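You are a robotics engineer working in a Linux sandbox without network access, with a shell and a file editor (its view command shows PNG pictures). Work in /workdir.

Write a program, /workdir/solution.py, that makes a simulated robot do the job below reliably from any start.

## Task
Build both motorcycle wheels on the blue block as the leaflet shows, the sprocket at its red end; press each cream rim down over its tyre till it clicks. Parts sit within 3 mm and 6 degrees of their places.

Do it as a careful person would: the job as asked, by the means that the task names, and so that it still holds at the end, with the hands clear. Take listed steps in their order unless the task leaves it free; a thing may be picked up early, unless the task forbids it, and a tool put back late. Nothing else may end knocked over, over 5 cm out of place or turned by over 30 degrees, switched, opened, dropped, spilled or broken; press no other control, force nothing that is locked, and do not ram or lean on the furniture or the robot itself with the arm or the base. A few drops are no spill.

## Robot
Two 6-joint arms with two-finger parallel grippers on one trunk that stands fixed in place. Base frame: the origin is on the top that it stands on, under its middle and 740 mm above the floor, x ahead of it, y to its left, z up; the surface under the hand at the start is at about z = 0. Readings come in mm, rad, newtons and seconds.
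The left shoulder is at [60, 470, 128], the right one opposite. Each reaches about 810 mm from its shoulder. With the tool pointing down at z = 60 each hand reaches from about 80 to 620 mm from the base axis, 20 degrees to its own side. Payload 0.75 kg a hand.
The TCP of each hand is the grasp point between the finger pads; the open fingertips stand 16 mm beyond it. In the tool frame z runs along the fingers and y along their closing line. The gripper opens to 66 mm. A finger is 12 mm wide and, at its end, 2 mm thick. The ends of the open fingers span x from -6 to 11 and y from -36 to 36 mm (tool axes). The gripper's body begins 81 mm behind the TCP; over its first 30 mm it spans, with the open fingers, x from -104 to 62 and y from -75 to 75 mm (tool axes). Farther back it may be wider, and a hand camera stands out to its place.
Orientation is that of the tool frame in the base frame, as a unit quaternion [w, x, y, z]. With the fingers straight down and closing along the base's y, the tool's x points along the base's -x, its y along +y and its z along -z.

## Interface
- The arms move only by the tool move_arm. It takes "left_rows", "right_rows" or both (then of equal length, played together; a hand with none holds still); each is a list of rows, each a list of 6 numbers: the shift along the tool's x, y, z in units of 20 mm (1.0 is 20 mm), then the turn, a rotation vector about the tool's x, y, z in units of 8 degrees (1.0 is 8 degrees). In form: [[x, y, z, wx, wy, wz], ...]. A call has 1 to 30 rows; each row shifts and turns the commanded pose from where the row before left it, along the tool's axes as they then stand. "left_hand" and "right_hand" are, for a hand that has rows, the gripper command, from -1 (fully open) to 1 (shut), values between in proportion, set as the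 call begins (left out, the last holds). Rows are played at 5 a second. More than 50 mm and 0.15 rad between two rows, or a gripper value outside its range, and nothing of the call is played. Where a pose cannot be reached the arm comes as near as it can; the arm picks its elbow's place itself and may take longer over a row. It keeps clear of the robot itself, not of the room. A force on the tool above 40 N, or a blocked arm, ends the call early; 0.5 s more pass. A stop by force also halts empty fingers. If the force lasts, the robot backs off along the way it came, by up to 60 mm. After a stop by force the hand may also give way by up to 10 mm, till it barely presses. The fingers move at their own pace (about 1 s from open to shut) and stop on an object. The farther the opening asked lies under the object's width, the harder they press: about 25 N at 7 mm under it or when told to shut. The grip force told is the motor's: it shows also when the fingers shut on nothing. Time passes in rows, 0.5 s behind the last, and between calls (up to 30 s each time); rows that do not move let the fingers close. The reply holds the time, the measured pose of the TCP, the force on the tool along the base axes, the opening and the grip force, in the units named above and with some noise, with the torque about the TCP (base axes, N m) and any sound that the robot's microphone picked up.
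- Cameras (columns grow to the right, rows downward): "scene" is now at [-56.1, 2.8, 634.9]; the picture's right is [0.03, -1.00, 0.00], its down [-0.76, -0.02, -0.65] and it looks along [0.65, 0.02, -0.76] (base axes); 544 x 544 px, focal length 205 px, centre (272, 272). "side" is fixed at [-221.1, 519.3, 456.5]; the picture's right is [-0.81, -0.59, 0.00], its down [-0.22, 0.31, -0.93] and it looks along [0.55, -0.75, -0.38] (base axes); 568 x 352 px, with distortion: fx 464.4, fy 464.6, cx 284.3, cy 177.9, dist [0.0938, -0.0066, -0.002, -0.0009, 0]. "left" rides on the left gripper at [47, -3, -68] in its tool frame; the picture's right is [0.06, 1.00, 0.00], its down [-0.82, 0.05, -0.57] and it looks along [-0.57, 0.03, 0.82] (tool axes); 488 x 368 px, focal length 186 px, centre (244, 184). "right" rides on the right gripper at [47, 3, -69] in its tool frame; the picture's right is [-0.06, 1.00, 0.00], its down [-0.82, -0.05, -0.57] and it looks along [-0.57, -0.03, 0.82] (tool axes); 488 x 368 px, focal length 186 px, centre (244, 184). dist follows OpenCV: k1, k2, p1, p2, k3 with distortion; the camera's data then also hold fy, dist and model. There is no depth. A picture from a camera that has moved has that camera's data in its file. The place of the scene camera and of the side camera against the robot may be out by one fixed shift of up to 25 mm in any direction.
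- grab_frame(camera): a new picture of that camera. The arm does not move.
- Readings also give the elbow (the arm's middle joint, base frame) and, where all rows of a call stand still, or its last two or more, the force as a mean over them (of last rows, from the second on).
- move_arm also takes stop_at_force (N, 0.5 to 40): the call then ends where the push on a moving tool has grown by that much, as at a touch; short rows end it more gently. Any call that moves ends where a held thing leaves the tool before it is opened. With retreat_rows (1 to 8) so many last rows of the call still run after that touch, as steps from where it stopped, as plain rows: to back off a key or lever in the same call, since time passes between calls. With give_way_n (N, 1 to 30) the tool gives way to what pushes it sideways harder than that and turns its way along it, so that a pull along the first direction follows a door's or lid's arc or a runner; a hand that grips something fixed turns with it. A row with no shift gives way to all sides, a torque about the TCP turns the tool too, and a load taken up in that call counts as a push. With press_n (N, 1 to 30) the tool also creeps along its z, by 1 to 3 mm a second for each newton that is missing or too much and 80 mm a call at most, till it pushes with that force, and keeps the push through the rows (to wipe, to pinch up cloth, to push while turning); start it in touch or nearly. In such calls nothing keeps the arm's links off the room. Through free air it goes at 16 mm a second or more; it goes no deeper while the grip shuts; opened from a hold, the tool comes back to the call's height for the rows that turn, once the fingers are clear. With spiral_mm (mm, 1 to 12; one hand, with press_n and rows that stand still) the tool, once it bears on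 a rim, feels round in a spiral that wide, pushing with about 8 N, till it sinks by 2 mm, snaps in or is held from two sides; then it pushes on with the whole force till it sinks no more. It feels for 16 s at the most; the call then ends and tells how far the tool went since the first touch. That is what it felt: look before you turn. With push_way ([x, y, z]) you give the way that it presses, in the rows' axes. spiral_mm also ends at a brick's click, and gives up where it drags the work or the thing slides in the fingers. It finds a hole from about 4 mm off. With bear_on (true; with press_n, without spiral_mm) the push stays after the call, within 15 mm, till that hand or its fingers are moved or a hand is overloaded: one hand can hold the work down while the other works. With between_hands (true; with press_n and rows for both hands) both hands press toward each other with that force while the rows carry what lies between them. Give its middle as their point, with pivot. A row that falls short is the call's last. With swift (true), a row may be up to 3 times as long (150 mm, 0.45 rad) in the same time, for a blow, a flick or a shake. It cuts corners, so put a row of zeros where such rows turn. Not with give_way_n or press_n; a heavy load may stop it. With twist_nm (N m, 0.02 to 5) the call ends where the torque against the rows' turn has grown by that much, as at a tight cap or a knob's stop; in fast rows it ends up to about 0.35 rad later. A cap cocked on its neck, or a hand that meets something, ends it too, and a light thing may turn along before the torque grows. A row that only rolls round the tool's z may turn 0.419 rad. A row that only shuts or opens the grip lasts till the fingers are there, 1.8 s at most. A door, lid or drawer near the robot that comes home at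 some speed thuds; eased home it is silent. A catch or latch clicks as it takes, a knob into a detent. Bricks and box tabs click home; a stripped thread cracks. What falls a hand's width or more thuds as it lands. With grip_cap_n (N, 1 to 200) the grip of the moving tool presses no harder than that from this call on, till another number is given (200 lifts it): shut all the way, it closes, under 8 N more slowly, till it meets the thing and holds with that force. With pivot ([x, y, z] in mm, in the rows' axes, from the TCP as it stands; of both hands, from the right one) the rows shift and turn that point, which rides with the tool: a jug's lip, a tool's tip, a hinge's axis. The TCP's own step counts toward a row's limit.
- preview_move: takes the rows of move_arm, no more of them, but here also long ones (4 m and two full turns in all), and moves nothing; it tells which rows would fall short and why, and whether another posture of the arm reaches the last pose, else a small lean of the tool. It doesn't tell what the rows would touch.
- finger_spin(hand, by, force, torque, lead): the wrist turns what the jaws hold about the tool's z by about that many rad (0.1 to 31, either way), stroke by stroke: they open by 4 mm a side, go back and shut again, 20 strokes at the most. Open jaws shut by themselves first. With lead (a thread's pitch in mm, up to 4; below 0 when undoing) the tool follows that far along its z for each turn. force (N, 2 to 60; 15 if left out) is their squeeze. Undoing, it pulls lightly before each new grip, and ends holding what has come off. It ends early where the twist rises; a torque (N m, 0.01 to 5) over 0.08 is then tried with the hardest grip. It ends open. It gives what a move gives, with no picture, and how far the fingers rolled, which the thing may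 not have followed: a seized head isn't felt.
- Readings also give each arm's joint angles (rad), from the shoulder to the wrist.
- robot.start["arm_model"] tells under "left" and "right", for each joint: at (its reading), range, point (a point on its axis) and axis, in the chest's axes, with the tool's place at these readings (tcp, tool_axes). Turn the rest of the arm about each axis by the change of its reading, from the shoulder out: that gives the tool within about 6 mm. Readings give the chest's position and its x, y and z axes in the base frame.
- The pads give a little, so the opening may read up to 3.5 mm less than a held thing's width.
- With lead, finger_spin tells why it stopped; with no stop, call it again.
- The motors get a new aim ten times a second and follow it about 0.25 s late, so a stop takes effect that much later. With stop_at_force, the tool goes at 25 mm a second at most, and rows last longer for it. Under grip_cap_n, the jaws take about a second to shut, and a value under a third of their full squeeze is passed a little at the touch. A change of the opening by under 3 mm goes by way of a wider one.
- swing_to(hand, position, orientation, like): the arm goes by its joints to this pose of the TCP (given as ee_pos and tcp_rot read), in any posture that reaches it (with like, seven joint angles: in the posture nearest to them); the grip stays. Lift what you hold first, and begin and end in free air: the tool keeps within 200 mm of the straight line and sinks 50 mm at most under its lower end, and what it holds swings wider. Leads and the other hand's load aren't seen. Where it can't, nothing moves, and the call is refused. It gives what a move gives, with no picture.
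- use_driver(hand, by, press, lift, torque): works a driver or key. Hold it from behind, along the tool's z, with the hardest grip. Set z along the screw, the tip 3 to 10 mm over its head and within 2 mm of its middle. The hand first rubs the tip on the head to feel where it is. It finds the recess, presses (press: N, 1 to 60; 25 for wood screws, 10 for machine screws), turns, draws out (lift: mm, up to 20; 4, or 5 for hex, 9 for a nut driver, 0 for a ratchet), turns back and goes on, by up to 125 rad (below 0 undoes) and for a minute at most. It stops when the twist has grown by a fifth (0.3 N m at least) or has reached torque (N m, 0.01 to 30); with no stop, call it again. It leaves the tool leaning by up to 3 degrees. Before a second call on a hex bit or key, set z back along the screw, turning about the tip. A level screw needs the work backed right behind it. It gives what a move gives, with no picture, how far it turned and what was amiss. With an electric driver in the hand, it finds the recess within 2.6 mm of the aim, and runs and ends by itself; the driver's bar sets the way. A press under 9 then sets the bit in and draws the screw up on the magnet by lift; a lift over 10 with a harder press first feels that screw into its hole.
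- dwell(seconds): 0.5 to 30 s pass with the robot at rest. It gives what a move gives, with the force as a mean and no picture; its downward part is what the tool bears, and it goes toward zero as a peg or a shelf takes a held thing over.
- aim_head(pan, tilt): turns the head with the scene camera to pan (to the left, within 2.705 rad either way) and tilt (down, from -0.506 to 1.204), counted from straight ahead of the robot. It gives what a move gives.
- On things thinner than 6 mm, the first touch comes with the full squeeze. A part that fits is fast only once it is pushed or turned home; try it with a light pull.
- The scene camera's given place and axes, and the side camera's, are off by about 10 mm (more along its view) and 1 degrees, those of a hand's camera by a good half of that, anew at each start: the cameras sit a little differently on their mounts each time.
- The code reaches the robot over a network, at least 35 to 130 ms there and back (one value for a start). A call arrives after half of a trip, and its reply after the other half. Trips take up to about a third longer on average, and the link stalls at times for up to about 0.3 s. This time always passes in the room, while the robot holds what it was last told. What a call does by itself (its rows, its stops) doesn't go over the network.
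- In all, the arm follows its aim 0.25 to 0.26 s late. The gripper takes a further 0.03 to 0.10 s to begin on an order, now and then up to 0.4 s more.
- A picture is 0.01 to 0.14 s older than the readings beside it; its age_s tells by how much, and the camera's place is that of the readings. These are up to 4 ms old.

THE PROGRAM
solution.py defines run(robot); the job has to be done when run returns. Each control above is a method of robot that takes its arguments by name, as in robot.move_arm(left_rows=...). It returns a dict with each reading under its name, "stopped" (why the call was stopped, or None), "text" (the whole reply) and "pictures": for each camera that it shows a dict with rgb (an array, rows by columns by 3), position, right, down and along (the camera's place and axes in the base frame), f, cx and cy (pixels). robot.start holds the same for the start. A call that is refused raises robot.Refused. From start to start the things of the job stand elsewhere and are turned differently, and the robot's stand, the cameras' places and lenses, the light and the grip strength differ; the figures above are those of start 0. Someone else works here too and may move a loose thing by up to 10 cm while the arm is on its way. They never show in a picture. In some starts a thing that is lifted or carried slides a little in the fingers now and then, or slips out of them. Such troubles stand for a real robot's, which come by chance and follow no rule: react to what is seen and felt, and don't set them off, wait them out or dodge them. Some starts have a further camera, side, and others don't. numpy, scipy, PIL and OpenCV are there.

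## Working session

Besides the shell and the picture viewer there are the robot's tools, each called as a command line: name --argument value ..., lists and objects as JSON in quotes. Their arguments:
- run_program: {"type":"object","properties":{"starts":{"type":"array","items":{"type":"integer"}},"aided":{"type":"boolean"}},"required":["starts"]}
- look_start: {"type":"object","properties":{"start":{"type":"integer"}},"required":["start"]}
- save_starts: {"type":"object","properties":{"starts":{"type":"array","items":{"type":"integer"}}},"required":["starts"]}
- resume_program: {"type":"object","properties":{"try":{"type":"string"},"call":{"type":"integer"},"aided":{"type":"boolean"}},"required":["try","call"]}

Start 0 reads:
t: 0.0
left_ee_pos: [317.5, 157.8, 257.1]
left_tcp_rot: [-0.003, 0.001, 1.0, 0.004]
left_ft_force: [-0.7, -0.4, 1.2]
left_wrist_torque: [0.03, 0.03, 0.01]
left_grip_width: 66.3
left_grip_force: 0.1
left_joint angles: [0.881, 0.171, 0.0, 1.255, 0.002, 1.728, 0.88]
left_elbow: [130.2, 384.3, 414.5]
right_ee_pos: [335.0, -115.5, 226.9]
right_tcp_rot: [-0.003, 0.0, 1.0, -0.005]
right_ft_force: [-1.1, 0.0, -0.2]
right_wrist_torque: [0.01, 0.03, -0.02]
right_grip_width: 65.7
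right_grip_force: 0.1
right_joint angles: [0.911, 0.328, 0.0, 1.131, 0.0, 1.696, 0.909]
right_elbow: [154.9, -351.1, 391.8]
chest position: [-0.0, 0.1, 128.0]
chest axes: [[1.0, 0.0, 0.0], [0.0, 1.0, 0.0], [0.0, 0.0, 1.0]]
head pan, tilt: [0.026, 0.859]
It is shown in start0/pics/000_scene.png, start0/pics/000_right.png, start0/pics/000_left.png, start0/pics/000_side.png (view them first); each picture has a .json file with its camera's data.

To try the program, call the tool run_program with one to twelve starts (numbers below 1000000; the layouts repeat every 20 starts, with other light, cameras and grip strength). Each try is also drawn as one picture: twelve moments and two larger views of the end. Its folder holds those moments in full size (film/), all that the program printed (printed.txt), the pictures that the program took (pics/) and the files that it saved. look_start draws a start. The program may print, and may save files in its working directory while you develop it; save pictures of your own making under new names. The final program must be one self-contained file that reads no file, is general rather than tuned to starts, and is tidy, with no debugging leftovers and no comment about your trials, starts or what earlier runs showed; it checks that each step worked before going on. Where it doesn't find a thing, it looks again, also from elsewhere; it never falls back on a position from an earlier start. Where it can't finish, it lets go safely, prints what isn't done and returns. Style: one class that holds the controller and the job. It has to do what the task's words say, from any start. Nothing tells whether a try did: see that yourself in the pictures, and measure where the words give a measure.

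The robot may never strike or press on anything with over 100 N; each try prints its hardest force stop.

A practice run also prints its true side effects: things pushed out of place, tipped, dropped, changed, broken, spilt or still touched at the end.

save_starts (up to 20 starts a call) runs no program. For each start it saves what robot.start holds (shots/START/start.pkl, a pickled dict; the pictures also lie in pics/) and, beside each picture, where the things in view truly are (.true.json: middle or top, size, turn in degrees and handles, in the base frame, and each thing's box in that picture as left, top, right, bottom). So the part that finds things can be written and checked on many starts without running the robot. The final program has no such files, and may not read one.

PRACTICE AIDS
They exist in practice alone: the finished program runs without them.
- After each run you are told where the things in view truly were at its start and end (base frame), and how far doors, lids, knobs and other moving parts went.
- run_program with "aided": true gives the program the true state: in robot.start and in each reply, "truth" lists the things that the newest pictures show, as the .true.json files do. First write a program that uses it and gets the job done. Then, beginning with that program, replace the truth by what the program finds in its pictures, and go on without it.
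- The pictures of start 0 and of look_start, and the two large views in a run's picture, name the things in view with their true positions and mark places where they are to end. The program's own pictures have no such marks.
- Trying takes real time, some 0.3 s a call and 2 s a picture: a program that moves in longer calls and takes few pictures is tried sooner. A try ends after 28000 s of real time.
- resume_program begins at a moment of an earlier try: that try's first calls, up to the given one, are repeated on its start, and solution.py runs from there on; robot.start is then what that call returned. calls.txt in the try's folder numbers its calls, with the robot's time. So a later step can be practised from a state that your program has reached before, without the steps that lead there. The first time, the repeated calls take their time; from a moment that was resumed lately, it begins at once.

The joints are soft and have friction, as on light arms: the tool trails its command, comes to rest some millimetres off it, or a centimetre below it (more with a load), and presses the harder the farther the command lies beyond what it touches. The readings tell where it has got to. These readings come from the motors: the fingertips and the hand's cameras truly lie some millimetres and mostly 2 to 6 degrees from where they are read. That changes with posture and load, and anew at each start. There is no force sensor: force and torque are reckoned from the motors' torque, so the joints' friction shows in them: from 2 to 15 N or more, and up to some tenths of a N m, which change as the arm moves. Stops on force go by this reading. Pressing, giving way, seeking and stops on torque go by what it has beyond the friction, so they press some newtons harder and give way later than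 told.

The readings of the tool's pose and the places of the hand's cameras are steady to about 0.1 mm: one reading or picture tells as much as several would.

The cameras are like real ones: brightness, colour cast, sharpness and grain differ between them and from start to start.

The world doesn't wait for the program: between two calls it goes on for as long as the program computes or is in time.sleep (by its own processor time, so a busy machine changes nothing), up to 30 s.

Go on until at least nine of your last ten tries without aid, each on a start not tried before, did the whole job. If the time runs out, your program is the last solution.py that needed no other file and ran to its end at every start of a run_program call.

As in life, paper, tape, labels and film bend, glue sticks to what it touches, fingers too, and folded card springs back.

```bash
cd /workdir; ls -laR . | head -50; for f in start0/pics/*.json; do echo $f; cat $f; echo; done; nproc; free -g; python3 -c "import cv2, scipy, numpy; print(cv2.__version__, scipy.__version__, numpy.__version__)"; pip list 2>/dev/null
```

```text
.:
total 16
drwxr-xr-x  4 agent agent 4096 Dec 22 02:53 .
drwxr-xr-x 22 root  root  4096 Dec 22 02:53 ..
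drwxr-xr-x  2 agent agent 4096 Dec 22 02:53 pics
drwxr-xr-x  3 agent agent 4096 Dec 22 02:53 start0

./pics:
total 8
drwxr-xr-x 2 agent agent 4096 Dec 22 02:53 .
drwxr-xr-x 4 agent agent 4096 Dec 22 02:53 ..

./start0:
total 12
drwxr-xr-x 3 agent agent 4096 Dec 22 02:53 .
drwxr-xr-x 4 agent agent 4096 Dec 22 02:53 ..
drwxr-xr-x 2 agent agent 4096 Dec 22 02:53 pics

./start0/pics:
total 1168
drwxr-xr-x 2 agent agent   4096 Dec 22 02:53 .
drwxr-xr-x 3 agent agent   4096 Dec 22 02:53 ..
-rw-r--r-- 1 agent agent    193 Jan  1  1970 000_left.json
-rw-r--r-- 1 agent agent 227671 Jan  1  1970 000_left.png
-rw-r--r-- 1 agent agent    198 Jan  1  1970 000_right.json
-rw-r--r-- 1 agent agent 237908 Jan  1  1970 000_right.png
-rw-r--r-- 1 agent agent    190 Jan  1  1970 000_scene.json
-rw-r--r-- 1 agent agent 381126 Jan  1  1970 000_scene.png
-rw-r--r-- 1 agent agent    275 Jan  1  1970 000_side.json
-rw-r--r-- 1 agent agent 312876 Jan  1  1970 000_side.png
start0/pics/000_left.json
{"position": [270.0, 155.1, 325.8], "right": [-0.0593, 0.9982, 0.0084], "down": [0.8208, 0.044, 0.5694], "along": [0.5681, 0.0406, -0.822], "f": 185.9, "cx": 244.0, "cy": 184.0, "age_s": 0.028}
start0/pics/000_right.json
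{"position": [289.0, -112.8, 294.9], "right": [0.0585, 0.9982, -0.0108], "down": [0.8208, -0.0418, 0.5697], "along": [0.5683, -0.0422, -0.8218], "f": 185.9, "cx": 244.0, "cy": 184.0, "age_s": 0.048}
start0/pics/000_scene.json
{"position": [-56.1, 2.8, 634.9], "right": [0.0264, -0.9997, 0.0], "down": [-0.757, -0.02, -0.6531], "along": [0.6529, 0.0172, -0.7573], "f": 204.8, "cx": 272.0, "cy": 272.0, "age_s": 0.054}
start0/pics/000_side.json
{"position": [-221.1, 519.3, 456.5], "right": [-0.8061, -0.5918, 0.0], "down": [-0.2247, 0.306, -0.9251], "along": [0.5475, -0.7457, -0.3796], "f": 464.4, "cx": 284.3, "cy": 177.9, "fy": 464.6, "dist": [0.0938, -0.0066, -0.002, -0.0009, 0], "model": "radial", "age_s": 0.096}
2
               total        used        free      shared  buff/cache   available
Mem:               3           0           3           0           0           3
Swap:              0           0           0
4.12.0 1.16.1 2.3.5
```

View /workdir/start0/pics/000_scene.png

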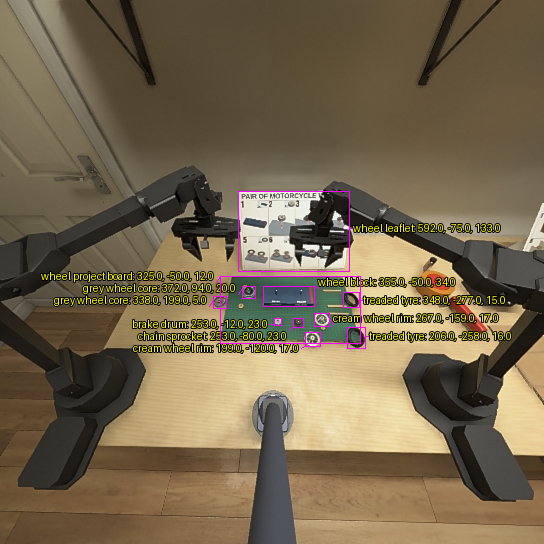

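View /workdir/start0/pics/000_right.png

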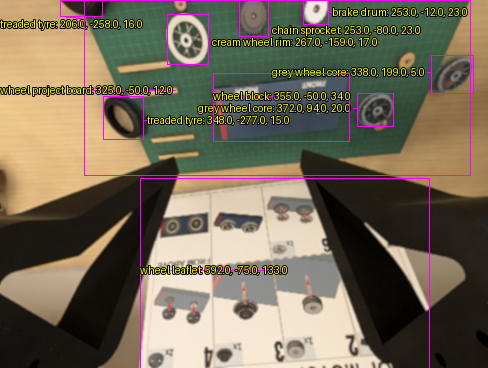

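View /workdir/start0/pics/000_left.png

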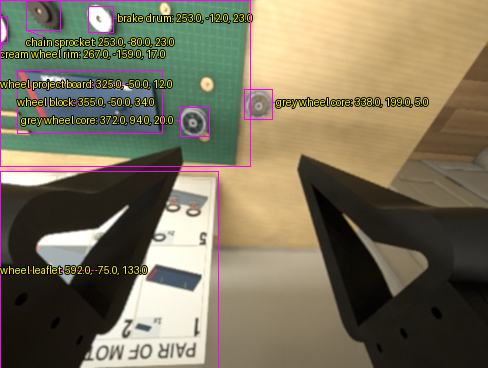

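View /workdir/start0/pics/000_side.png

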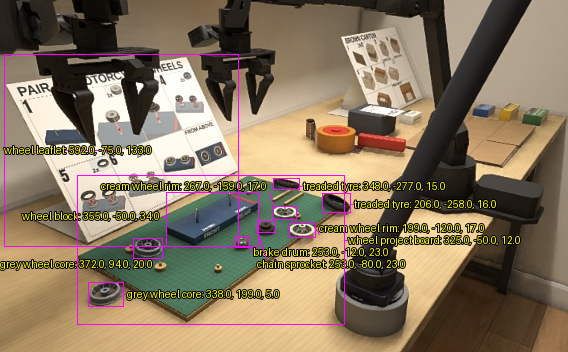

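save_starts --starts '[0,1,2,3,4,5,6,7,8,9,10,11,12,13,14,15,16,17,18,19]'

```text
shots/0: start.pkl, pics/000_scene.true.json, pics/000_right.true.json, pics/000_left.true.json, pics/000_side.true.json
shots/1: start.pkl, pics/000_scene.true.json, pics/000_right.true.json, pics/000_left.true.json, pics/000_side.true.json
shots/2: start.pkl, pics/000_scene.true.json, pics/000_right.true.json, pics/000_left.true.json, pics/000_side.true.json
shots/3: start.pkl, pics/000_scene.true.json, pics/000_right.true.json, pics/000_left.true.json, pics/000_side.true.json
shots/4: start.pkl, pics/000_scene.true.json, pics/000_right.true.json, pics/000_left.true.json, pics/000_side.true.json
shots/5: start.pkl, pics/000_scene.true.json, pics/000_right.true.json, pics/000_left.true.json, pics/000_side.true.json
shots/6: start.pkl, pics/000_scene.true.json, pics/000_right.true.json, pics/000_left.true.json, pics/000_side.true.json
shots/7: start.pkl, pics/000_scene.true.json, pics/000_right.true.json, pics/000_left.true.json, pics/000_side.true.json
shots/8: start.pkl, pics/000_scene.true.json, pics/000_right.true.json, pics/000_left.true.json, pics/000_side.true.json
shots/9: start.pkl, pics/000_scene.true.json, pics/000_right.true.json, pics/000_left.true.json, pics/000_side.true.json
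shots/10: start.pkl, pics/000_scene.true.json, pics/000_right.true.json, pics/000_left.true.json, pics/000_side.true.json
shots/11: start.pkl, pics/000_scene.true.json, pics/000_right.true.json, pics/000_left.true.json, pics/000_side.true.json
shots/12: start.pkl, pics/000_scene.true.json, pics/000_right.true.json, pics/000_left.true.json, pics/000_side.true.json
shots/13: start.pkl, pics/000_scene.true.json, pics/000_right.true.json, pics/000_left.true.json, pics/000_side.true.json
shots/14: start.pkl, pics/000_scene.true.json, pics/000_right.true.json, pics/000_left.true.json, pics/000_side.true.json
shots/15: start.pkl, pics/000_scene.true.json, pics/000_right.true.json, pics/000_left.true.json, pics/000_side.true.json
shots/16: start.pkl, pics/000_scene.true.json, pics/000_right.true.json, pics/000_left.true.json, pics/000_side.true.json
shots/17: start.pkl, pics/000_scene.true.json, pics/000_right.true.json, pics/000_left.true.json, pics/000_side.true.json
shots/18: start.pkl, pics/000_scene.true.json, pics/000_right.true.json, pics/000_left.true.json, pics/000_side.true.json
shots/19: start.pkl, pics/000_scene.true.json, pics/000_right.true.json, pics/000_left.true.json, pics/000_side.true.json
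```

View /workdir/shots/0/pics/000_side.png

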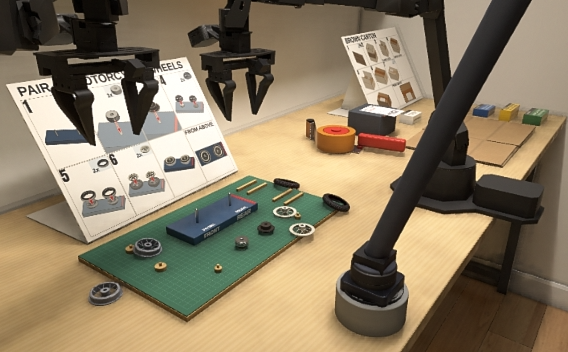

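```bash
cd /workdir; python3 -c "
import json
for s in range(20):
    T={}
    for c in ['scene']:
        j=json.load(open(f'shots/{s}/pics/000_{c}.true.json'))
        print('--- start',s)
        for t in sorted(j['things'],key=lambda t:t['name']):
            print('  ',t['name'],t['centre'],t['size'],t['yaw'],t['tilt'],t['foot_top_z'], {k:v for k,v in t.items() if k not in ('name','centre','size','yaw','tilt','foot_top_z','box')} or '')
"
```

```text
--- start 0
   brake drum [253.0, -12.0, 23.0] [23.0, 22.0, 9.0] -90.0 0 [18.0, 27.0] 
   chain sprocket [253.0, -80.0, 23.0] [29.0, 29.0, 9.0] -90.0 0 [18.0, 27.0] 
   cream wheel rim [199.0, -120.0, 17.0] [47.0, 47.0, 15.0] 5.0 0 [10.0, 25.0] 
   cream wheel rim [267.0, -159.0, 17.0] [47.0, 47.0, 15.0] 99.0 0 [10.0, 25.0] 
   grey wheel core [338.0, 199.0, 5.0] [47.0, 47.0, 13.0] 2.0 0 [-1.0, 12.0] 
   grey wheel core [372.0, 94.0, 20.0] [47.0, 47.0, 13.0] -32.0 9 [8.0, 32.0] 
   treaded tyre [348.0, -277.0, 15.0] [62.0, 62.0, 12.0] 43.0 21 [-6.0, 36.0] 
   treaded tyre [206.0, -258.0, 16.0] [62.0, 62.0, 12.0] 23.0 22 [-5.0, 36.0] 
   wheel block [355.0, -50.0, 34.0] [176.0, 72.0, 46.0] -90.0 0 [11.0, 57.0] 
   wheel leaflet [592.0, -75.0, 133.0] [420.0, 193.0, 265.0] -88.0 0 [0.0, 265.0] 
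   wheel project board [325.0, -50.0, 12.0] [440.0, 260.0, 24.0] -90.0 0 [0.0, 24.0] 
--- start 1
   brake drum [253.0, 38.0, 23.0] [23.0, 22.0, 9.0] -90.0 0 [18.0, 27.0] 
   chain sprocket [253.0, -30.0, 23.0] [29.0, 29.0, 9.0] -90.0 0 [18.0, 27.0] 
   cream wheel rim [180.0, 187.0, 12.0] [47.0, 47.0, 15.0] 48.0 19 [-6.0, 30.0] 
   cream wheel rim [163.0, -148.0, 6.0] [47.0, 47.0, 15.0] -143.0 0 [-1.0, 14.0] 
   grey wheel core [431.0, 249.0, 5.0] [47.0, 47.0, 13.0] 18.0 0 [-1.0, 12.0] 
   grey wheel core [269.0, 188.0, 16.0] [47.0, 47.0, 13.0] -143.0 0 [10.0, 23.0] 
   treaded tyre [416.0, -157.0, 24.0] [62.0, 62.0, 12.0] -131.0 0 [18.0, 30.0] 
   treaded tyre [270.0, -202.0, 21.0] [62.0, 62.0, 12.0] 17.0 8 [9.0, 33.0] 
   wheel block [355.0, 0.0, 34.0] [176.0, 72.0, 46.0] -90.0 0 [11.0, 57.0] 
   wheel leaflet [596.0, -22.0, 133.0] [420.0, 193.0, 265.0] -92.0 0 [0.0, 265.0] 
   wheel project board [325.0, 0.0, 12.0] [440.0, 260.0, 24.0] -90.0 0 [0.0, 24.0] 
--- start 2
   brake drum [153.0, -12.0, 23.0] [23.0, 22.0, 9.0] -90.0 0 [18.0, 27.0] 
   chain sprocket [153.0, -80.0, 23.0] [29.0, 29.0, 9.0] -90.0 0 [18.0, 27.0] 
   cream wheel rim [221.0, 196.0, 6.0] [47.0, 47.0, 15.0] -129.0 0 [-1.0, 14.0] 
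   cream wheel rim [39.0, -175.0, 6.0] [47.0, 47.0, 15.0] 23.0 0 [-1.0, 14.0] 
   grey wheel core [242.0, 85.0, 16.0] [47.0, 47.0, 13.0] 147.0 0 [10.0, 23.0] 
   grey wheel core [344.0, 184.0, 12.0] [47.0, 47.0, 13.0] -8.0 17 [-2.0, 26.0] 
   treaded tyre [321.0, -231.0, 21.0] [62.0, 62.0, 12.0] -108.0 8 [8.0, 33.0] 
   treaded tyre [197.0, -258.0, 22.0] [62.0, 62.0, 12.0] 13.0 12 [6.0, 37.0] 
   wheel block [255.0, -50.0, 34.0] [176.0, 72.0, 46.0] -90.0 0 [11.0, 57.0] 
   wheel leaflet [508.0, -23.0, 133.0] [420.0, 193.0, 265.0] -89.0 0 [0.0, 265.0] 
   wheel project board [225.0, -50.0, 12.0] [440.0, 260.0, 24.0] -90.0 0 [0.0, 24.0] 
--- start 3
   brake drum [203.0, 38.0, 23.0] [23.0, 22.0, 9.0] -90.0 0 [18.0, 27.0] 
   chain sprocket [203.0, -30.0, 23.0] [29.0, 29.0, 9.0] -90.0 0 [18.0, 27.0] 
   cream wheel rim [153.0, 113.0, 17.0] [47.0, 47.0, 15.0] -64.0 0 [10.0, 25.0] 
   cream wheel rim [222.0, -94.0, 17.0] [47.0, 47.0, 15.0] -77.0 0 [10.0, 25.0] 
   grey wheel core [389.0, -122.0, 16.0] [47.0, 47.0, 13.0] 65.0 0 [10.0, 23.0] 
   grey wheel core [241.0, 259.0, 5.0] [47.0, 47.0, 13.0] -84.0 0 [-1.0, 12.0] 
   treaded tyre [359.0, -248.0, 11.0] [62.0, 62.0, 12.0] 86.0 11 [-1.0, 24.0] 
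   treaded tyre [109.0, -109.0, 6.0] [62.0, 62.0, 12.0] -128.0 0 [0.0, 12.0] 
   wheel block [305.0, 0.0, 34.0] [176.0, 72.0, 46.0] -90.0 0 [11.0, 57.0] 
   wheel leaflet [555.0, 45.0, 133.0] [420.0, 193.0, 265.0] -88.0 0 [0.0, 265.0] 
   wheel project board [275.0, 0.0, 12.0] [440.0, 260.0, 24.0] -90.0 0 [0.0, 24.0] 
--- start 4
   brake drum [203.0, -12.0, 23.0] [23.0, 22.0, 9.0] -90.0 0 [18.0, 27.0] 
   chain sprocket [203.0, -80.0, 23.0] [29.0, 29.0, 9.0] -90.0 0 [18.0, 27.0] 
   cream wheel rim [308.0, 194.0, 6.0] [47.0, 47.0, 15.0] 129.0 0 [-1.0, 14.0] 
   cream wheel rim [134.0, -169.0, 13.0] [47.0, 47.0, 15.0] -19.0 22 [-5.0, 31.0] 
   grey wheel core [345.0, 110.0, 23.0] [47.0, 47.0, 13.0] -90.0 0 [17.0, 30.0] 
   grey wheel core [240.0, 81.0, 16.0] [47.0, 47.0, 13.0] -4.0 0 [10.0, 23.0] 
   treaded tyre [280.0, -188.0, 21.0] [62.0, 62.0, 12.0] 101.0 8 [8.0, 34.0] 
   treaded tyre [300.0, -307.0, 6.0] [62.0, 62.0, 12.0] 95.0 0 [0.0, 12.0] 
   wheel block [305.0, -50.0, 34.0] [176.0, 72.0, 46.0] -90.0 0 [11.0, 57.0] 
   wheel leaflet [534.0, -123.0, 133.0] [420.0, 193.0, 265.0] -89.0 0 [0.0, 265.0] 
   wheel project board [275.0, -50.0, 12.0] [440.0, 260.0, 24.0] -90.0 0 [0.0, 24.0] 
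--- start 5
   brake drum [153.0, -12.0, 23.0] [23.0, 22.0, 9.0] -90.0 0 [18.0, 27.0] 
   chain sprocket [153.0, -80.0, 23.0] [29.0, 29.0, 9.0] -90.0 0 [18.0, 27.0] 
   cream wheel rim [132.0, 138.0, 17.0] [47.0, 47.0, 15.0] -78.0 0 [10.0, 25.0] 
   cream wheel rim [297.0, -261.0, 20.0] [47.0, 47.0, 15.0] -27.0 17 [4.0, 36.0] 
   grey wheel core [286.0, 186.0, 12.0] [47.0, 47.0, 13.0] 166.0 16 [-3.0, 26.0] 
   grey wheel core [259.0, 101.0, 16.0] [47.0, 47.0, 13.0] 132.0 0 [10.0, 23.0] 
   treaded tyre [40.0, -189.0, 6.0] [62.0, 62.0, 12.0] -165.0 0 [0.0, 12.0] 
   treaded tyre [195.0, -314.0, 6.0] [62.0, 62.0, 12.0] -116.0 0 [0.0, 12.0] 
   wheel block [255.0, -50.0, 34.0] [176.0, 72.0, 46.0] -90.0 0 [11.0, 57.0] 
   wheel leaflet [484.0, -20.0, 133.0] [420.0, 193.0, 265.0] -90.0 0 [0.0, 265.0] 
   wheel project board [225.0, -50.0, 12.0] [440.0, 260.0, 24.0] -90.0 0 [0.0, 24.0] 
--- start 6
   address label [310.0, -690.0, 75.0] [76.0, 114.0, 0.0] -90.0 0 [75.0, 76.0] 
   brake drum [203.0, 88.0, 23.0] [23.0, 22.0, 9.0] -90.0 0 [18.0, 27.0] Traceback (most recent call last):
  File "<string>", line 9, in <module>
    print('  ',t['name'],t['centre'],t['size'],t['yaw'],t['tilt'],t['foot_top_z'], {k:v for k,v in t.items() if k not in ('name','centre','size','yaw','tilt','foot_top_z','box')} or '')
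                                     ~^^^^^^^^
KeyError: 'size'
```

```bash
cd /workdir; mkdir -p v; python3 -c "
import cv2, numpy as np
ims=[]
for s in range(20):
    im=cv2.imread(f'shots/{s}/pics/000_side.png'); print(s,im.shape, cv2.imread(f'shots/{s}/pics/000_scene.png').shape, cv2.imread(f'shots/{s}/pics/000_left.png').shape)
    im=cv2.resize(im,(568,352)); cv2.putText(im,str(s),(5,20),0,0.7,(0,255,255),2); ims.append(im)
for k in range(2):
    I=ims[k*9:k*9+9]
    cv2.imwrite(f'v/side{k}.png',np.vstack([np.hstack(I[i*3:i*3+3]) for i in range(3)]))
"
```

```text
0 (352, 568, 3) (544, 544, 3) (368, 488, 3)
1 (352, 568, 3) (544, 544, 3) (368, 488, 3)
2 (352, 568, 3) (544, 544, 3) (368, 488, 3)
3 (352, 568, 3) (544, 544, 3) (368, 488, 3)
4 (352, 568, 3) (544, 544, 3) (368, 488, 3)
5 (352, 568, 3) (544, 544, 3) (368, 488, 3)
6 (352, 568, 3) (544, 544, 3) (368, 488, 3)
7 (352, 568, 3) (544, 544, 3) (368, 488, 3)
8 (352, 568, 3) (544, 544, 3) (368, 488, 3)
9 (352, 568, 3) (544, 544, 3) (368, 488, 3)
10 (352, 568, 3) (544, 544, 3) (368, 488, 3)
11 (352, 568, 3) (544, 544, 3) (368, 488, 3)
12 (352, 568, 3) (544, 544, 3) (368, 488, 3)
13 (352, 568, 3) (544, 544, 3) (368, 488, 3)
14 (352, 568, 3) (544, 544, 3) (368, 488, 3)
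15 (352, 568, 3) (544, 544, 3) (368, 488, 3)
16 (352, 568, 3) (544, 544, 3) (368, 488, 3)
17 (352, 568, 3) (544, 544, 3) (368, 488, 3)
18 (352, 568, 3) (544, 544, 3) (368, 488, 3)
19 (352, 568, 3) (544, 544, 3) (368, 488, 3)
```

```bash
cd /workdir; python3 -c "
import json
names=['brake drum','chain sprocket','cream wheel rim','grey wheel core','treaded tyre','wheel block','wheel leaflet','wheel project board']
for s in range(6,20):
    T={}
    for c in ['scene']:
        j=json.load(open(f'shots/{s}/pics/000_{c}.true.json'))
        print('--- start',s, 'others:',[(t['name'],t.get('centre')) for t in j['things'] if t['name'] not in names])
        for t in sorted(j['things'],key=lambda t:t['name']):
            if t['name'] in names: print('  ',t['name'],t['centre'],t['yaw'],t['tilt'],t['foot_top_z'])
"
```

```text
--- start 6 others: [('red tape gun', [319.0, -506.0, 29.0]), ('address label', [310.0, -690.0, 75.0]), ('label feeder', [336.0, -690.0, 38.0]), ('brown carton left top flap', [165.0, -695.0, 9.0]), ('brown carton front top flap', [169.0, -730.0, 2.0])]
   brake drum [203.0, 88.0, 23.0] -90.0 0 [18.0, 27.0]
   chain sprocket [203.0, 20.0, 23.0] -90.0 0 [18.0, 27.0]
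   cream wheel rim [269.0, 253.0, 17.0] 106.0 0 [10.0, 25.0]
   cream wheel rim [167.0, 146.0, 19.0] 163.0 5 [9.0, 29.0]
   grey wheel core [322.0, 302.0, 5.0] -170.0 0 [-1.0, 12.0]
   grey wheel core [187.0, 237.0, 16.0] -46.0 0 [10.0, 23.0]
   treaded tyre [308.0, -206.0, 6.0] -162.0 0 [0.0, 12.0]
   treaded tyre [198.0, -109.0, 17.0] -101.0 0 [11.0, 23.0]
   wheel block [305.0, 50.0, 34.0] -90.0 0 [11.0, 57.0]
   wheel leaflet [556.0, 122.0, 133.0] -87.0 0 [0.0, 265.0]
   wheel project board [275.0, 50.0, 12.0] -90.0 0 [0.0, 24.0]
--- start 7 others: []
   brake drum [153.0, -12.0, 23.0] -90.0 0 [18.0, 27.0]
   chain sprocket [153.0, -80.0, 23.0] -90.0 0 [18.0, 27.0]
   cream wheel rim [140.0, 163.0, 17.0] -151.0 0 [10.0, 25.0]
   cream wheel rim [40.0, -152.0, 6.0] -21.0 0 [-1.0, 14.0]
   grey wheel core [323.0, 169.0, 16.0] -43.0 0 [10.0, 23.0]
   grey wheel core [267.0, 88.0, 16.0] -50.0 0 [10.0, 23.0]
   treaded tyre [310.0, -313.0, 6.0] -167.0 0 [0.0, 12.0]
   treaded tyre [136.0, -235.0, 17.0] 87.0 0 [11.0, 23.0]
   wheel block [255.0, -50.0, 34.0] -90.0 0 [11.0, 57.0]
   wheel leaflet [486.0, -119.0, 133.0] -93.0 0 [0.0, 265.0]
   wheel project board [225.0, -50.0, 12.0] -90.0 0 [0.0, 24.0]
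--- start 8 others: []
   brake drum [253.0, -12.0, 23.0] -90.0 0 [18.0, 27.0]
   chain sprocket [253.0, -80.0, 23.0] -90.0 0 [18.0, 27.0]
   cream wheel rim [162.0, -205.0, 6.0] 90.0 0 [-1.0, 14.0]
   cream wheel rim [275.0, 86.0, 17.0] -5.0 0 [10.0, 25.0]
   grey wheel core [436.0, 34.0, 16.0] 90.0 0 [10.0, 23.0]
   grey wheel core [275.0, 161.0, 16.0] 160.0 0 [10.0, 23.0]
   treaded tyre [241.0, -176.0, 21.0] 64.0 8 [8.0, 34.0]
   treaded tyre [351.0, -297.0, 11.0] 165.0 11 [-3.0, 25.0]
   wheel block [355.0, -50.0, 34.0] -90.0 0 [11.0, 57.0]
   wheel leaflet [589.0, -18.0, 133.0] -93.0 0 [0.0, 265.0]
   wheel project board [325.0, -50.0, 12.0] -90.0 0 [0.0, 24.0]
--- start 9 others: []
   brake drum [253.0, -12.0, 23.0] -90.0 0 [18.0, 27.0]
   chain sprocket [253.0, -80.0, 23.0] -90.0 0 [18.0, 27.0]
   cream wheel rim [188.0, -186.0, 15.0] -134.0 27 [-7.0, 36.0]
   cream wheel rim [198.0, -34.0, 17.0] -90.0 0 [10.0, 25.0]
   grey wheel core [282.0, 111.0, 20.0] 33.0 9 [8.0, 31.0]
   grey wheel core [421.0, 198.0, 5.0] 1.0 0 [-1.0, 12.0]
   treaded tyre [423.0, -266.0, 19.0] 83.0 17 [3.0, 34.0]
   treaded tyre [273.0, -232.0, 22.0] 178.0 11 [10.0, 34.0]
   wheel block [355.0, -50.0, 34.0] -90.0 0 [11.0, 57.0]
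   wheel leaflet [590.0, -41.0, 133.0] -96.0 0 [0.0, 265.0]
   wheel project board [325.0, -50.0, 12.0] -90.0 0 [0.0, 24.0]
--- start 10 others: [('red tape gun', [369.0, -506.0, 29.0]), ('address label', [360.0, -690.0, 75.0]), ('label feeder', [386.0, -690.0, 38.0]), ('brown carton left top flap', [215.0, -695.0, 9.0]), ('brown carton front top flap', [219.0, -730.0, 2.0]), ('brown carton left wall', [125.0, -695.0, 9.0])]
   brake drum [253.0, 88.0, 23.0] -90.0 0 [18.0, 27.0]
   chain sprocket [253.0, 20.0, 23.0] -90.0 0 [18.0, 27.0]
   cream wheel rim [376.0, 306.0, 6.0] 135.0 0 [-1.0, 14.0]
   cream wheel rim [199.0, -115.0, 17.0] 57.0 0 [10.0, 25.0]
   grey wheel core [201.0, 139.0, 16.0] -77.0 0 [10.0, 23.0]
   grey wheel core [225.0, 241.0, 16.0] 7.0 0 [10.0, 23.0]
   treaded tyre [431.0, -148.0, 21.0] 76.0 8 [9.0, 33.0]
   treaded tyre [309.0, -196.0, 12.0] 166.0 12 [-3.0, 26.0]
   wheel block [355.0, 50.0, 34.0] -90.0 0 [11.0, 57.0]
--- start 11 others: []
   brake drum [253.0, -12.0, 23.0] -90.0 0 [18.0, 27.0]
   chain sprocket [253.0, -80.0, 23.0] -90.0 0 [18.0, 27.0]
   cream wheel rim [323.0, 158.0, 17.0] -67.0 0 [10.0, 25.0]
   cream wheel rim [331.0, -299.0, 6.0] -45.0 0 [-1.0, 14.0]
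   grey wheel core [166.0, -154.0, 5.0] -123.0 0 [-1.0, 12.0]
   grey wheel core [247.0, 193.0, 11.0] 35.0 14 [-4.0, 25.0]
   treaded tyre [430.0, -197.0, 22.0] 14.0 10 [9.0, 34.0]
   treaded tyre [203.0, -254.0, 16.0] -111.0 23 [-7.0, 39.0]
   wheel block [355.0, -50.0, 34.0] -90.0 0 [11.0, 57.0]
   wheel leaflet [601.0, -33.0, 133.0] -88.0 0 [0.0, 265.0]
   wheel project board [325.0, -50.0, 12.0] -90.0 0 [0.0, 24.0]
--- start 12 others: []
   brake drum [253.0, -12.0, 23.0] -90.0 0 [18.0, 27.0]
   chain sprocket [253.0, -80.0, 23.0] -90.0 0 [18.0, 27.0]
   cream wheel rim [267.0, 73.0, 17.0] -108.0 0 [10.0, 25.0]
   cream wheel rim [228.0, -276.0, 15.0] 63.0 28 [-6.0, 36.0]
   grey wheel core [324.0, 194.0, 5.0] -34.0 0 [-1.0, 12.0]
   grey wheel core [205.0, 144.0, 16.0] -102.0 0 [10.0, 23.0]
   treaded tyre [413.0, -225.0, 24.0] -36.0 0 [18.0, 30.0]
   treaded tyre [161.0, -159.0, 6.0] -145.0 0 [0.0, 12.0]
   wheel block [355.0, -50.0, 34.0] -90.0 0 [11.0, 57.0]
   wheel leaflet [597.0, -78.0, 133.0] -95.0 0 [0.0, 265.0]
   wheel project board [325.0, -50.0, 12.0] -90.0 0 [0.0, 24.0]
--- start 13 others: []
   brake drum [153.0, -12.0, 23.0] -90.0 0 [18.0, 27.0]
   chain sprocket [153.0, -80.0, 23.0] -90.0 0 [18.0, 27.0]
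   cream wheel rim [189.0, 89.0, 17.0] 142.0 0 [10.0, 25.0]
   cream wheel rim [122.0, -152.0, 21.0] 4.0 11 [8.0, 34.0]
   grey wheel core [226.0, -192.0, 22.0] 173.0 15 [9.0, 35.0]
   grey wheel core [224.0, 212.0, 5.0] 65.0 0 [-1.0, 12.0]
   treaded tyre [117.0, -251.0, 17.0] 113.0 0 [11.0, 23.0]
   treaded tyre [285.0, -317.0, 6.0] 15.0 0 [0.0, 12.0]
   wheel block [255.0, -50.0, 34.0] -90.0 0 [11.0, 57.0]
   wheel leaflet [506.0, 22.0, 133.0] -89.0 0 [0.0, 265.0]
   wheel project board [225.0, -50.0, 12.0] -90.0 0 [0.0, 24.0]
--- start 14 others: []
   brake drum [153.0, -12.0, 23.0] -90.0 0 [18.0, 27.0]
   chain sprocket [153.0, -80.0, 23.0] -90.0 0 [18.0, 27.0]
   cream wheel rim [195.0, -195.0, 24.0] 46.0 1 [16.0, 32.0]
   cream wheel rim [268.0, -313.0, 6.0] 172.0 0 [-1.0, 14.0]
   grey wheel core [176.0, 154.0, 16.0] -177.0 0 [10.0, 23.0]
   grey wheel core [285.0, 199.0, 5.0] -86.0 0 [-1.0, 12.0]
   treaded tyre [283.0, -199.0, 21.0] 89.0 9 [8.0, 34.0]
   treaded tyre [87.0, -248.0, 15.0] -55.0 20 [-6.0, 36.0]
   wheel block [255.0, -50.0, 34.0] -90.0 0 [11.0, 57.0]
   wheel leaflet [489.0, -105.0, 133.0] -84.0 0 [0.0, 265.0]
   wheel project board [225.0, -50.0, 12.0] -90.0 0 [0.0, 24.0]
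--- start 15 others: []
   brake drum [203.0, 88.0, 23.0] -90.0 0 [18.0, 27.0]
   chain sprocket [203.0, 20.0, 23.0] -90.0 0 [18.0, 27.0]
   cream wheel rim [122.0, -128.0, 10.0] 135.0 10 [-4.0, 23.0]
   cream wheel rim [94.0, -46.0, 6.0] 91.0 0 [-1.0, 14.0]
   grey wheel core [392.0, 174.0, 16.0] 175.0 0 [10.0, 23.0]
   grey wheel core [212.0, 231.0, 16.0] -35.0 0 [10.0, 23.0]
   treaded tyre [320.0, -219.0, 6.0] -9.0 0 [0.0, 12.0]
   treaded tyre [317.0, -110.0, 22.0] -133.0 10 [8.0, 36.0]
   wheel block [305.0, 50.0, 34.0] -90.0 0 [11.0, 57.0]
   wheel leaflet [545.0, 13.0, 133.0] -93.0 0 [0.0, 265.0]
   wheel project board [275.0, 50.0, 12.0] -90.0 0 [0.0, 24.0]
--- start 16 others: []
   brake drum [153.0, -12.0, 23.0] -90.0 0 [18.0, 27.0]
   chain sprocket [153.0, -80.0, 23.0] -90.0 0 [18.0, 27.0]
   cream wheel rim [222.0, 191.0, 10.0] 89.0 10 [-2.0, 21.0]
   cream wheel rim [83.0, 135.0, 13.0] 113.0 21 [-5.0, 31.0]
   grey wheel core [322.0, 159.0, 16.0] 49.0 0 [10.0, 23.0]
   grey wheel core [213.0, 116.0, 23.0] -90.0 0 [17.0, 30.0]
   treaded tyre [220.0, -199.0, 21.0] -151.0 9 [8.0, 34.0]
   treaded tyre [195.0, -298.0, 11.0] -71.0 11 [-2.0, 25.0]
   wheel block [255.0, -50.0, 34.0] -90.0 0 [11.0, 57.0]
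   wheel leaflet [505.0, 5.0, 133.0] -89.0 0 [0.0, 265.0]
   wheel project board [225.0, -50.0, 12.0] -90.0 0 [0.0, 24.0]
--- start 17 others: []
   brake drum [253.0, -12.0, 23.0] -90.0 0 [18.0, 27.0]
   chain sprocket [253.0, -80.0, 23.0] -90.0 0 [18.0, 27.0]
   cream wheel rim [439.0, 87.0, 17.0] -24.0 0 [10.0, 25.0]
   cream wheel rim [350.0, 81.0, 17.0] -109.0 0 [10.0, 25.0]
   grey wheel core [201.0, 141.0, 16.0] 76.0 0 [10.0, 23.0]
   grey wheel core [357.0, 149.0, 16.0] 177.0 0 [10.0, 23.0]
   treaded tyre [411.0, -311.0, 6.0] 178.0 0 [0.0, 12.0]
   treaded tyre [220.0, -282.0, 14.0] -14.0 17 [-4.0, 31.0]
   wheel block [355.0, -50.0, 34.0] -90.0 0 [11.0, 57.0]
   wheel leaflet [597.0, -96.0, 133.0] -89.0 0 [0.0, 265.0]
   wheel project board [325.0, -50.0, 12.0] -90.0 0 [0.0, 24.0]
--- start 18 others: []
   brake drum [153.0, -12.0, 23.0] -90.0 0 [18.0, 27.0]
   chain sprocket [153.0, -80.0, 23.0] -90.0 0 [18.0, 27.0]
   cream wheel rim [212.0, 191.0, 10.0] -108.0 10 [-3.0, 22.0]
   cream wheel rim [211.0, -318.0, 6.0] 177.0 0 [-1.0, 14.0]
   grey wheel core [314.0, 157.0, 16.0] 69.0 0 [10.0, 23.0]
   grey wheel core [114.0, 130.0, 16.0] -105.0 0 [10.0, 23.0]
   treaded tyre [113.0, -209.0, 17.0] 129.0 0 [11.0, 23.0]
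   treaded tyre [169.0, 48.0, 17.0] -88.0 0 [11.0, 23.0]
   wheel block [255.0, -50.0, 34.0] -90.0 0 [11.0, 57.0]
   wheel leaflet [488.0, -115.0, 133.0] -86.0 0 [0.0, 265.0]
   wheel project board [225.0, -50.0, 12.0] -90.0 0 [0.0, 24.0]
--- start 19 others: []
   brake drum [253.0, -12.0, 23.0] -90.0 0 [18.0, 27.0]
   chain sprocket [253.0, -80.0, 23.0] -90.0 0 [18.0, 27.0]
   cream wheel rim [201.0, 9.0, 17.0] 173.0 0 [10.0, 25.0]
   cream wheel rim [435.0, -135.0, 17.0] 115.0 0 [10.0, 25.0]
   grey wheel core [340.0, 124.0, 20.0] -178.0 10 [9.0, 31.0]
   grey wheel core [264.0, 184.0, 12.0] -46.0 18 [-4.0, 29.0]
   treaded tyre [144.0, -136.0, 6.0] -2.0 0 [0.0, 12.0]
   treaded tyre [211.0, -243.0, 17.0] -126.0 0 [11.0, 23.0]
   wheel block [355.0, -50.0, 34.0] -90.0 0 [11.0, 57.0]
   wheel leaflet [603.0, -48.0, 133.0] -89.0 0 [0.0, 265.0]
   wheel project board [325.0, -50.0, 12.0] -90.0 0 [0.0, 24.0]
```

View /workdir/v/side0.png

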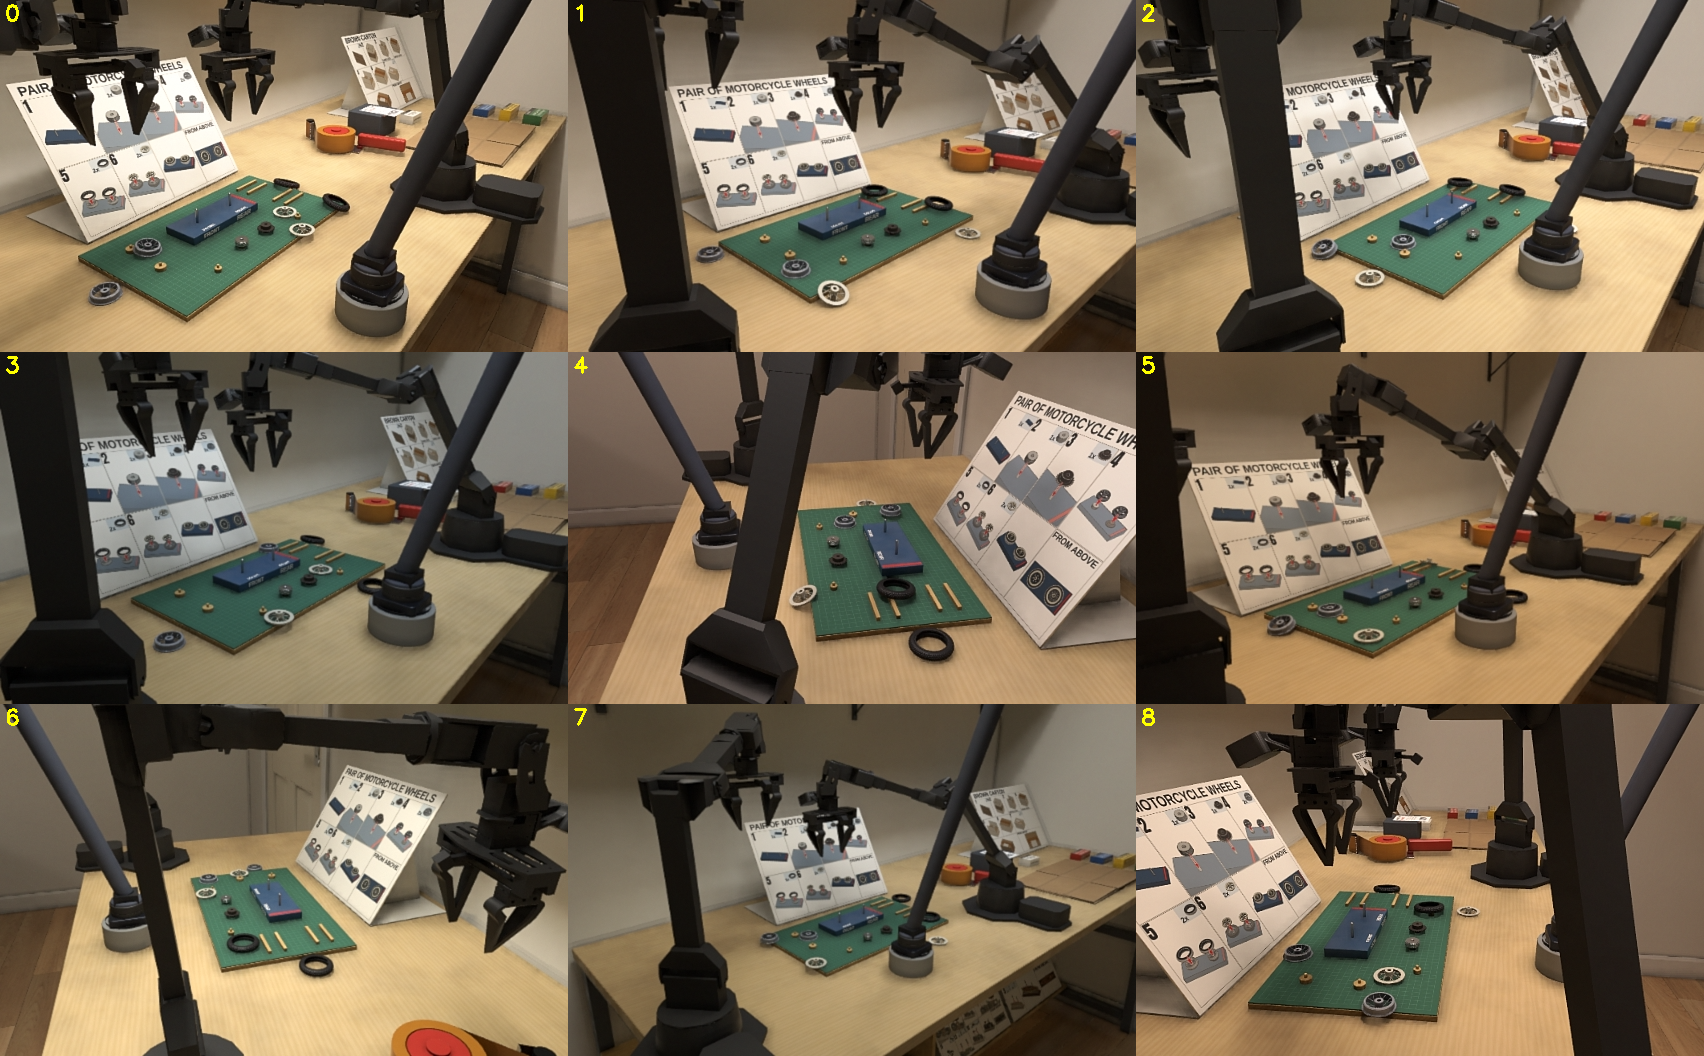

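View /workdir/v/side1.png

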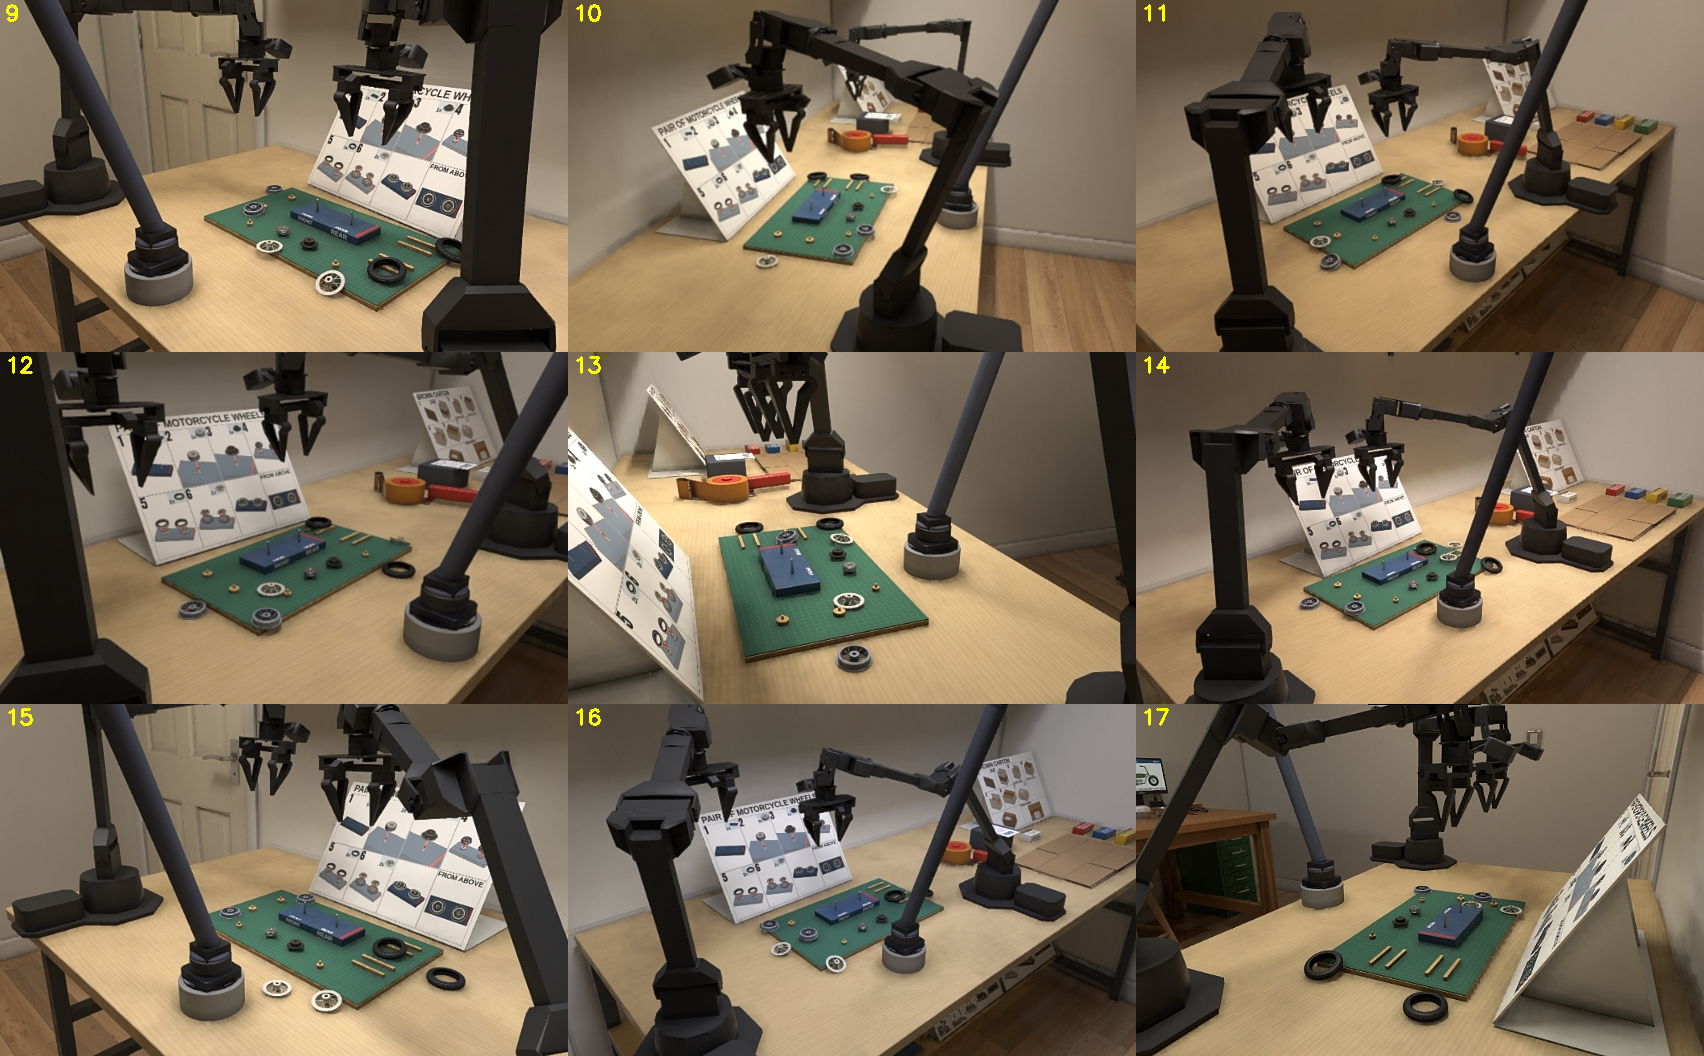

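```bash
cd /workdir; cat > solution.py <<'EOF'
import numpy as np, os, sys, pickle, time
from scipy.spatial.transform import Rotation as Rot
def q2R(q): return Rot.from_quat([q[1],q[2],q[3],q[0]]).as_matrix()
DOWN=np.diag([-1.,1,-1])
def run(robot):
    print(os.getcwd(), os.listdir('.'), sys.path, [m for m in dir(robot) if not m.startswith('__')])
    st=robot.start
    cmd={h:(np.array(st[h+'_ee_pos']),q2R(st[h+'_tcp_rot'])) for h in ('left','right')}
    def go(h,p,R,extra=2,**kw):
        p0,R0=cmd[h]; p=np.array(p,float)
        rv=Rot.from_matrix(R0.T@R).as_rotvec()
        n=max(1,int(np.ceil(max(np.linalg.norm(p-p0)/25,np.linalg.norm(rv)/0.12))))
        rows=[];Rc=R0
        for i in range(n):
            rows.append(list(Rc.T@(p-p0)/n/20)+list(np.degrees(rv/n)/8))
            Rc=Rc@Rot.from_rotvec(rv/n).as_matrix()
        rows+=[[0]*6]*extra
        r=robot.move_arm(**{h+'_rows':[[float(x) for x in r] for r in rows]},**kw)
        cmd[h]=(p,R)
        print('cmd',p,'got',r[h+'_ee_pos'],np.degrees(Rot.from_matrix(q2R(r[h+'_tcp_rot'])@R.T).as_rotvec()).round(2),r[h+'_ft_force'],r['t'],list(r['pictures']),r['stopped'])
        return r
    Ry=lambda d:Rot.from_euler('y',d,degrees=True).as_matrix()
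    r=go('left',[300,260,257],DOWN)
    print(r['text']); print(r.keys())
    for y in (-180,-75,30):
        for (x,z,a) in ((440,220,-20),(440,130,-20)):
            r=go('right',[x,y,z],Ry(a)@DOWN)
            g=robot.grab_frame(camera='right')
    print(g['text']); print(g.keys())
    for p in ([355,-50,120],[355,-90,80],[253,-50,80],[267,-159,60],[348,-277,70],[372,94,70]):
        r=go('right',p,DOWN)
        g=robot.grab_frame(camera='right')
    r=go('right',[372,94,70],DOWN)
    r=go('right',[372,94,70],DOWN)
    r=robot.dwell(seconds=2); print(r['text'])
EOF
```

```text
(no output)
```

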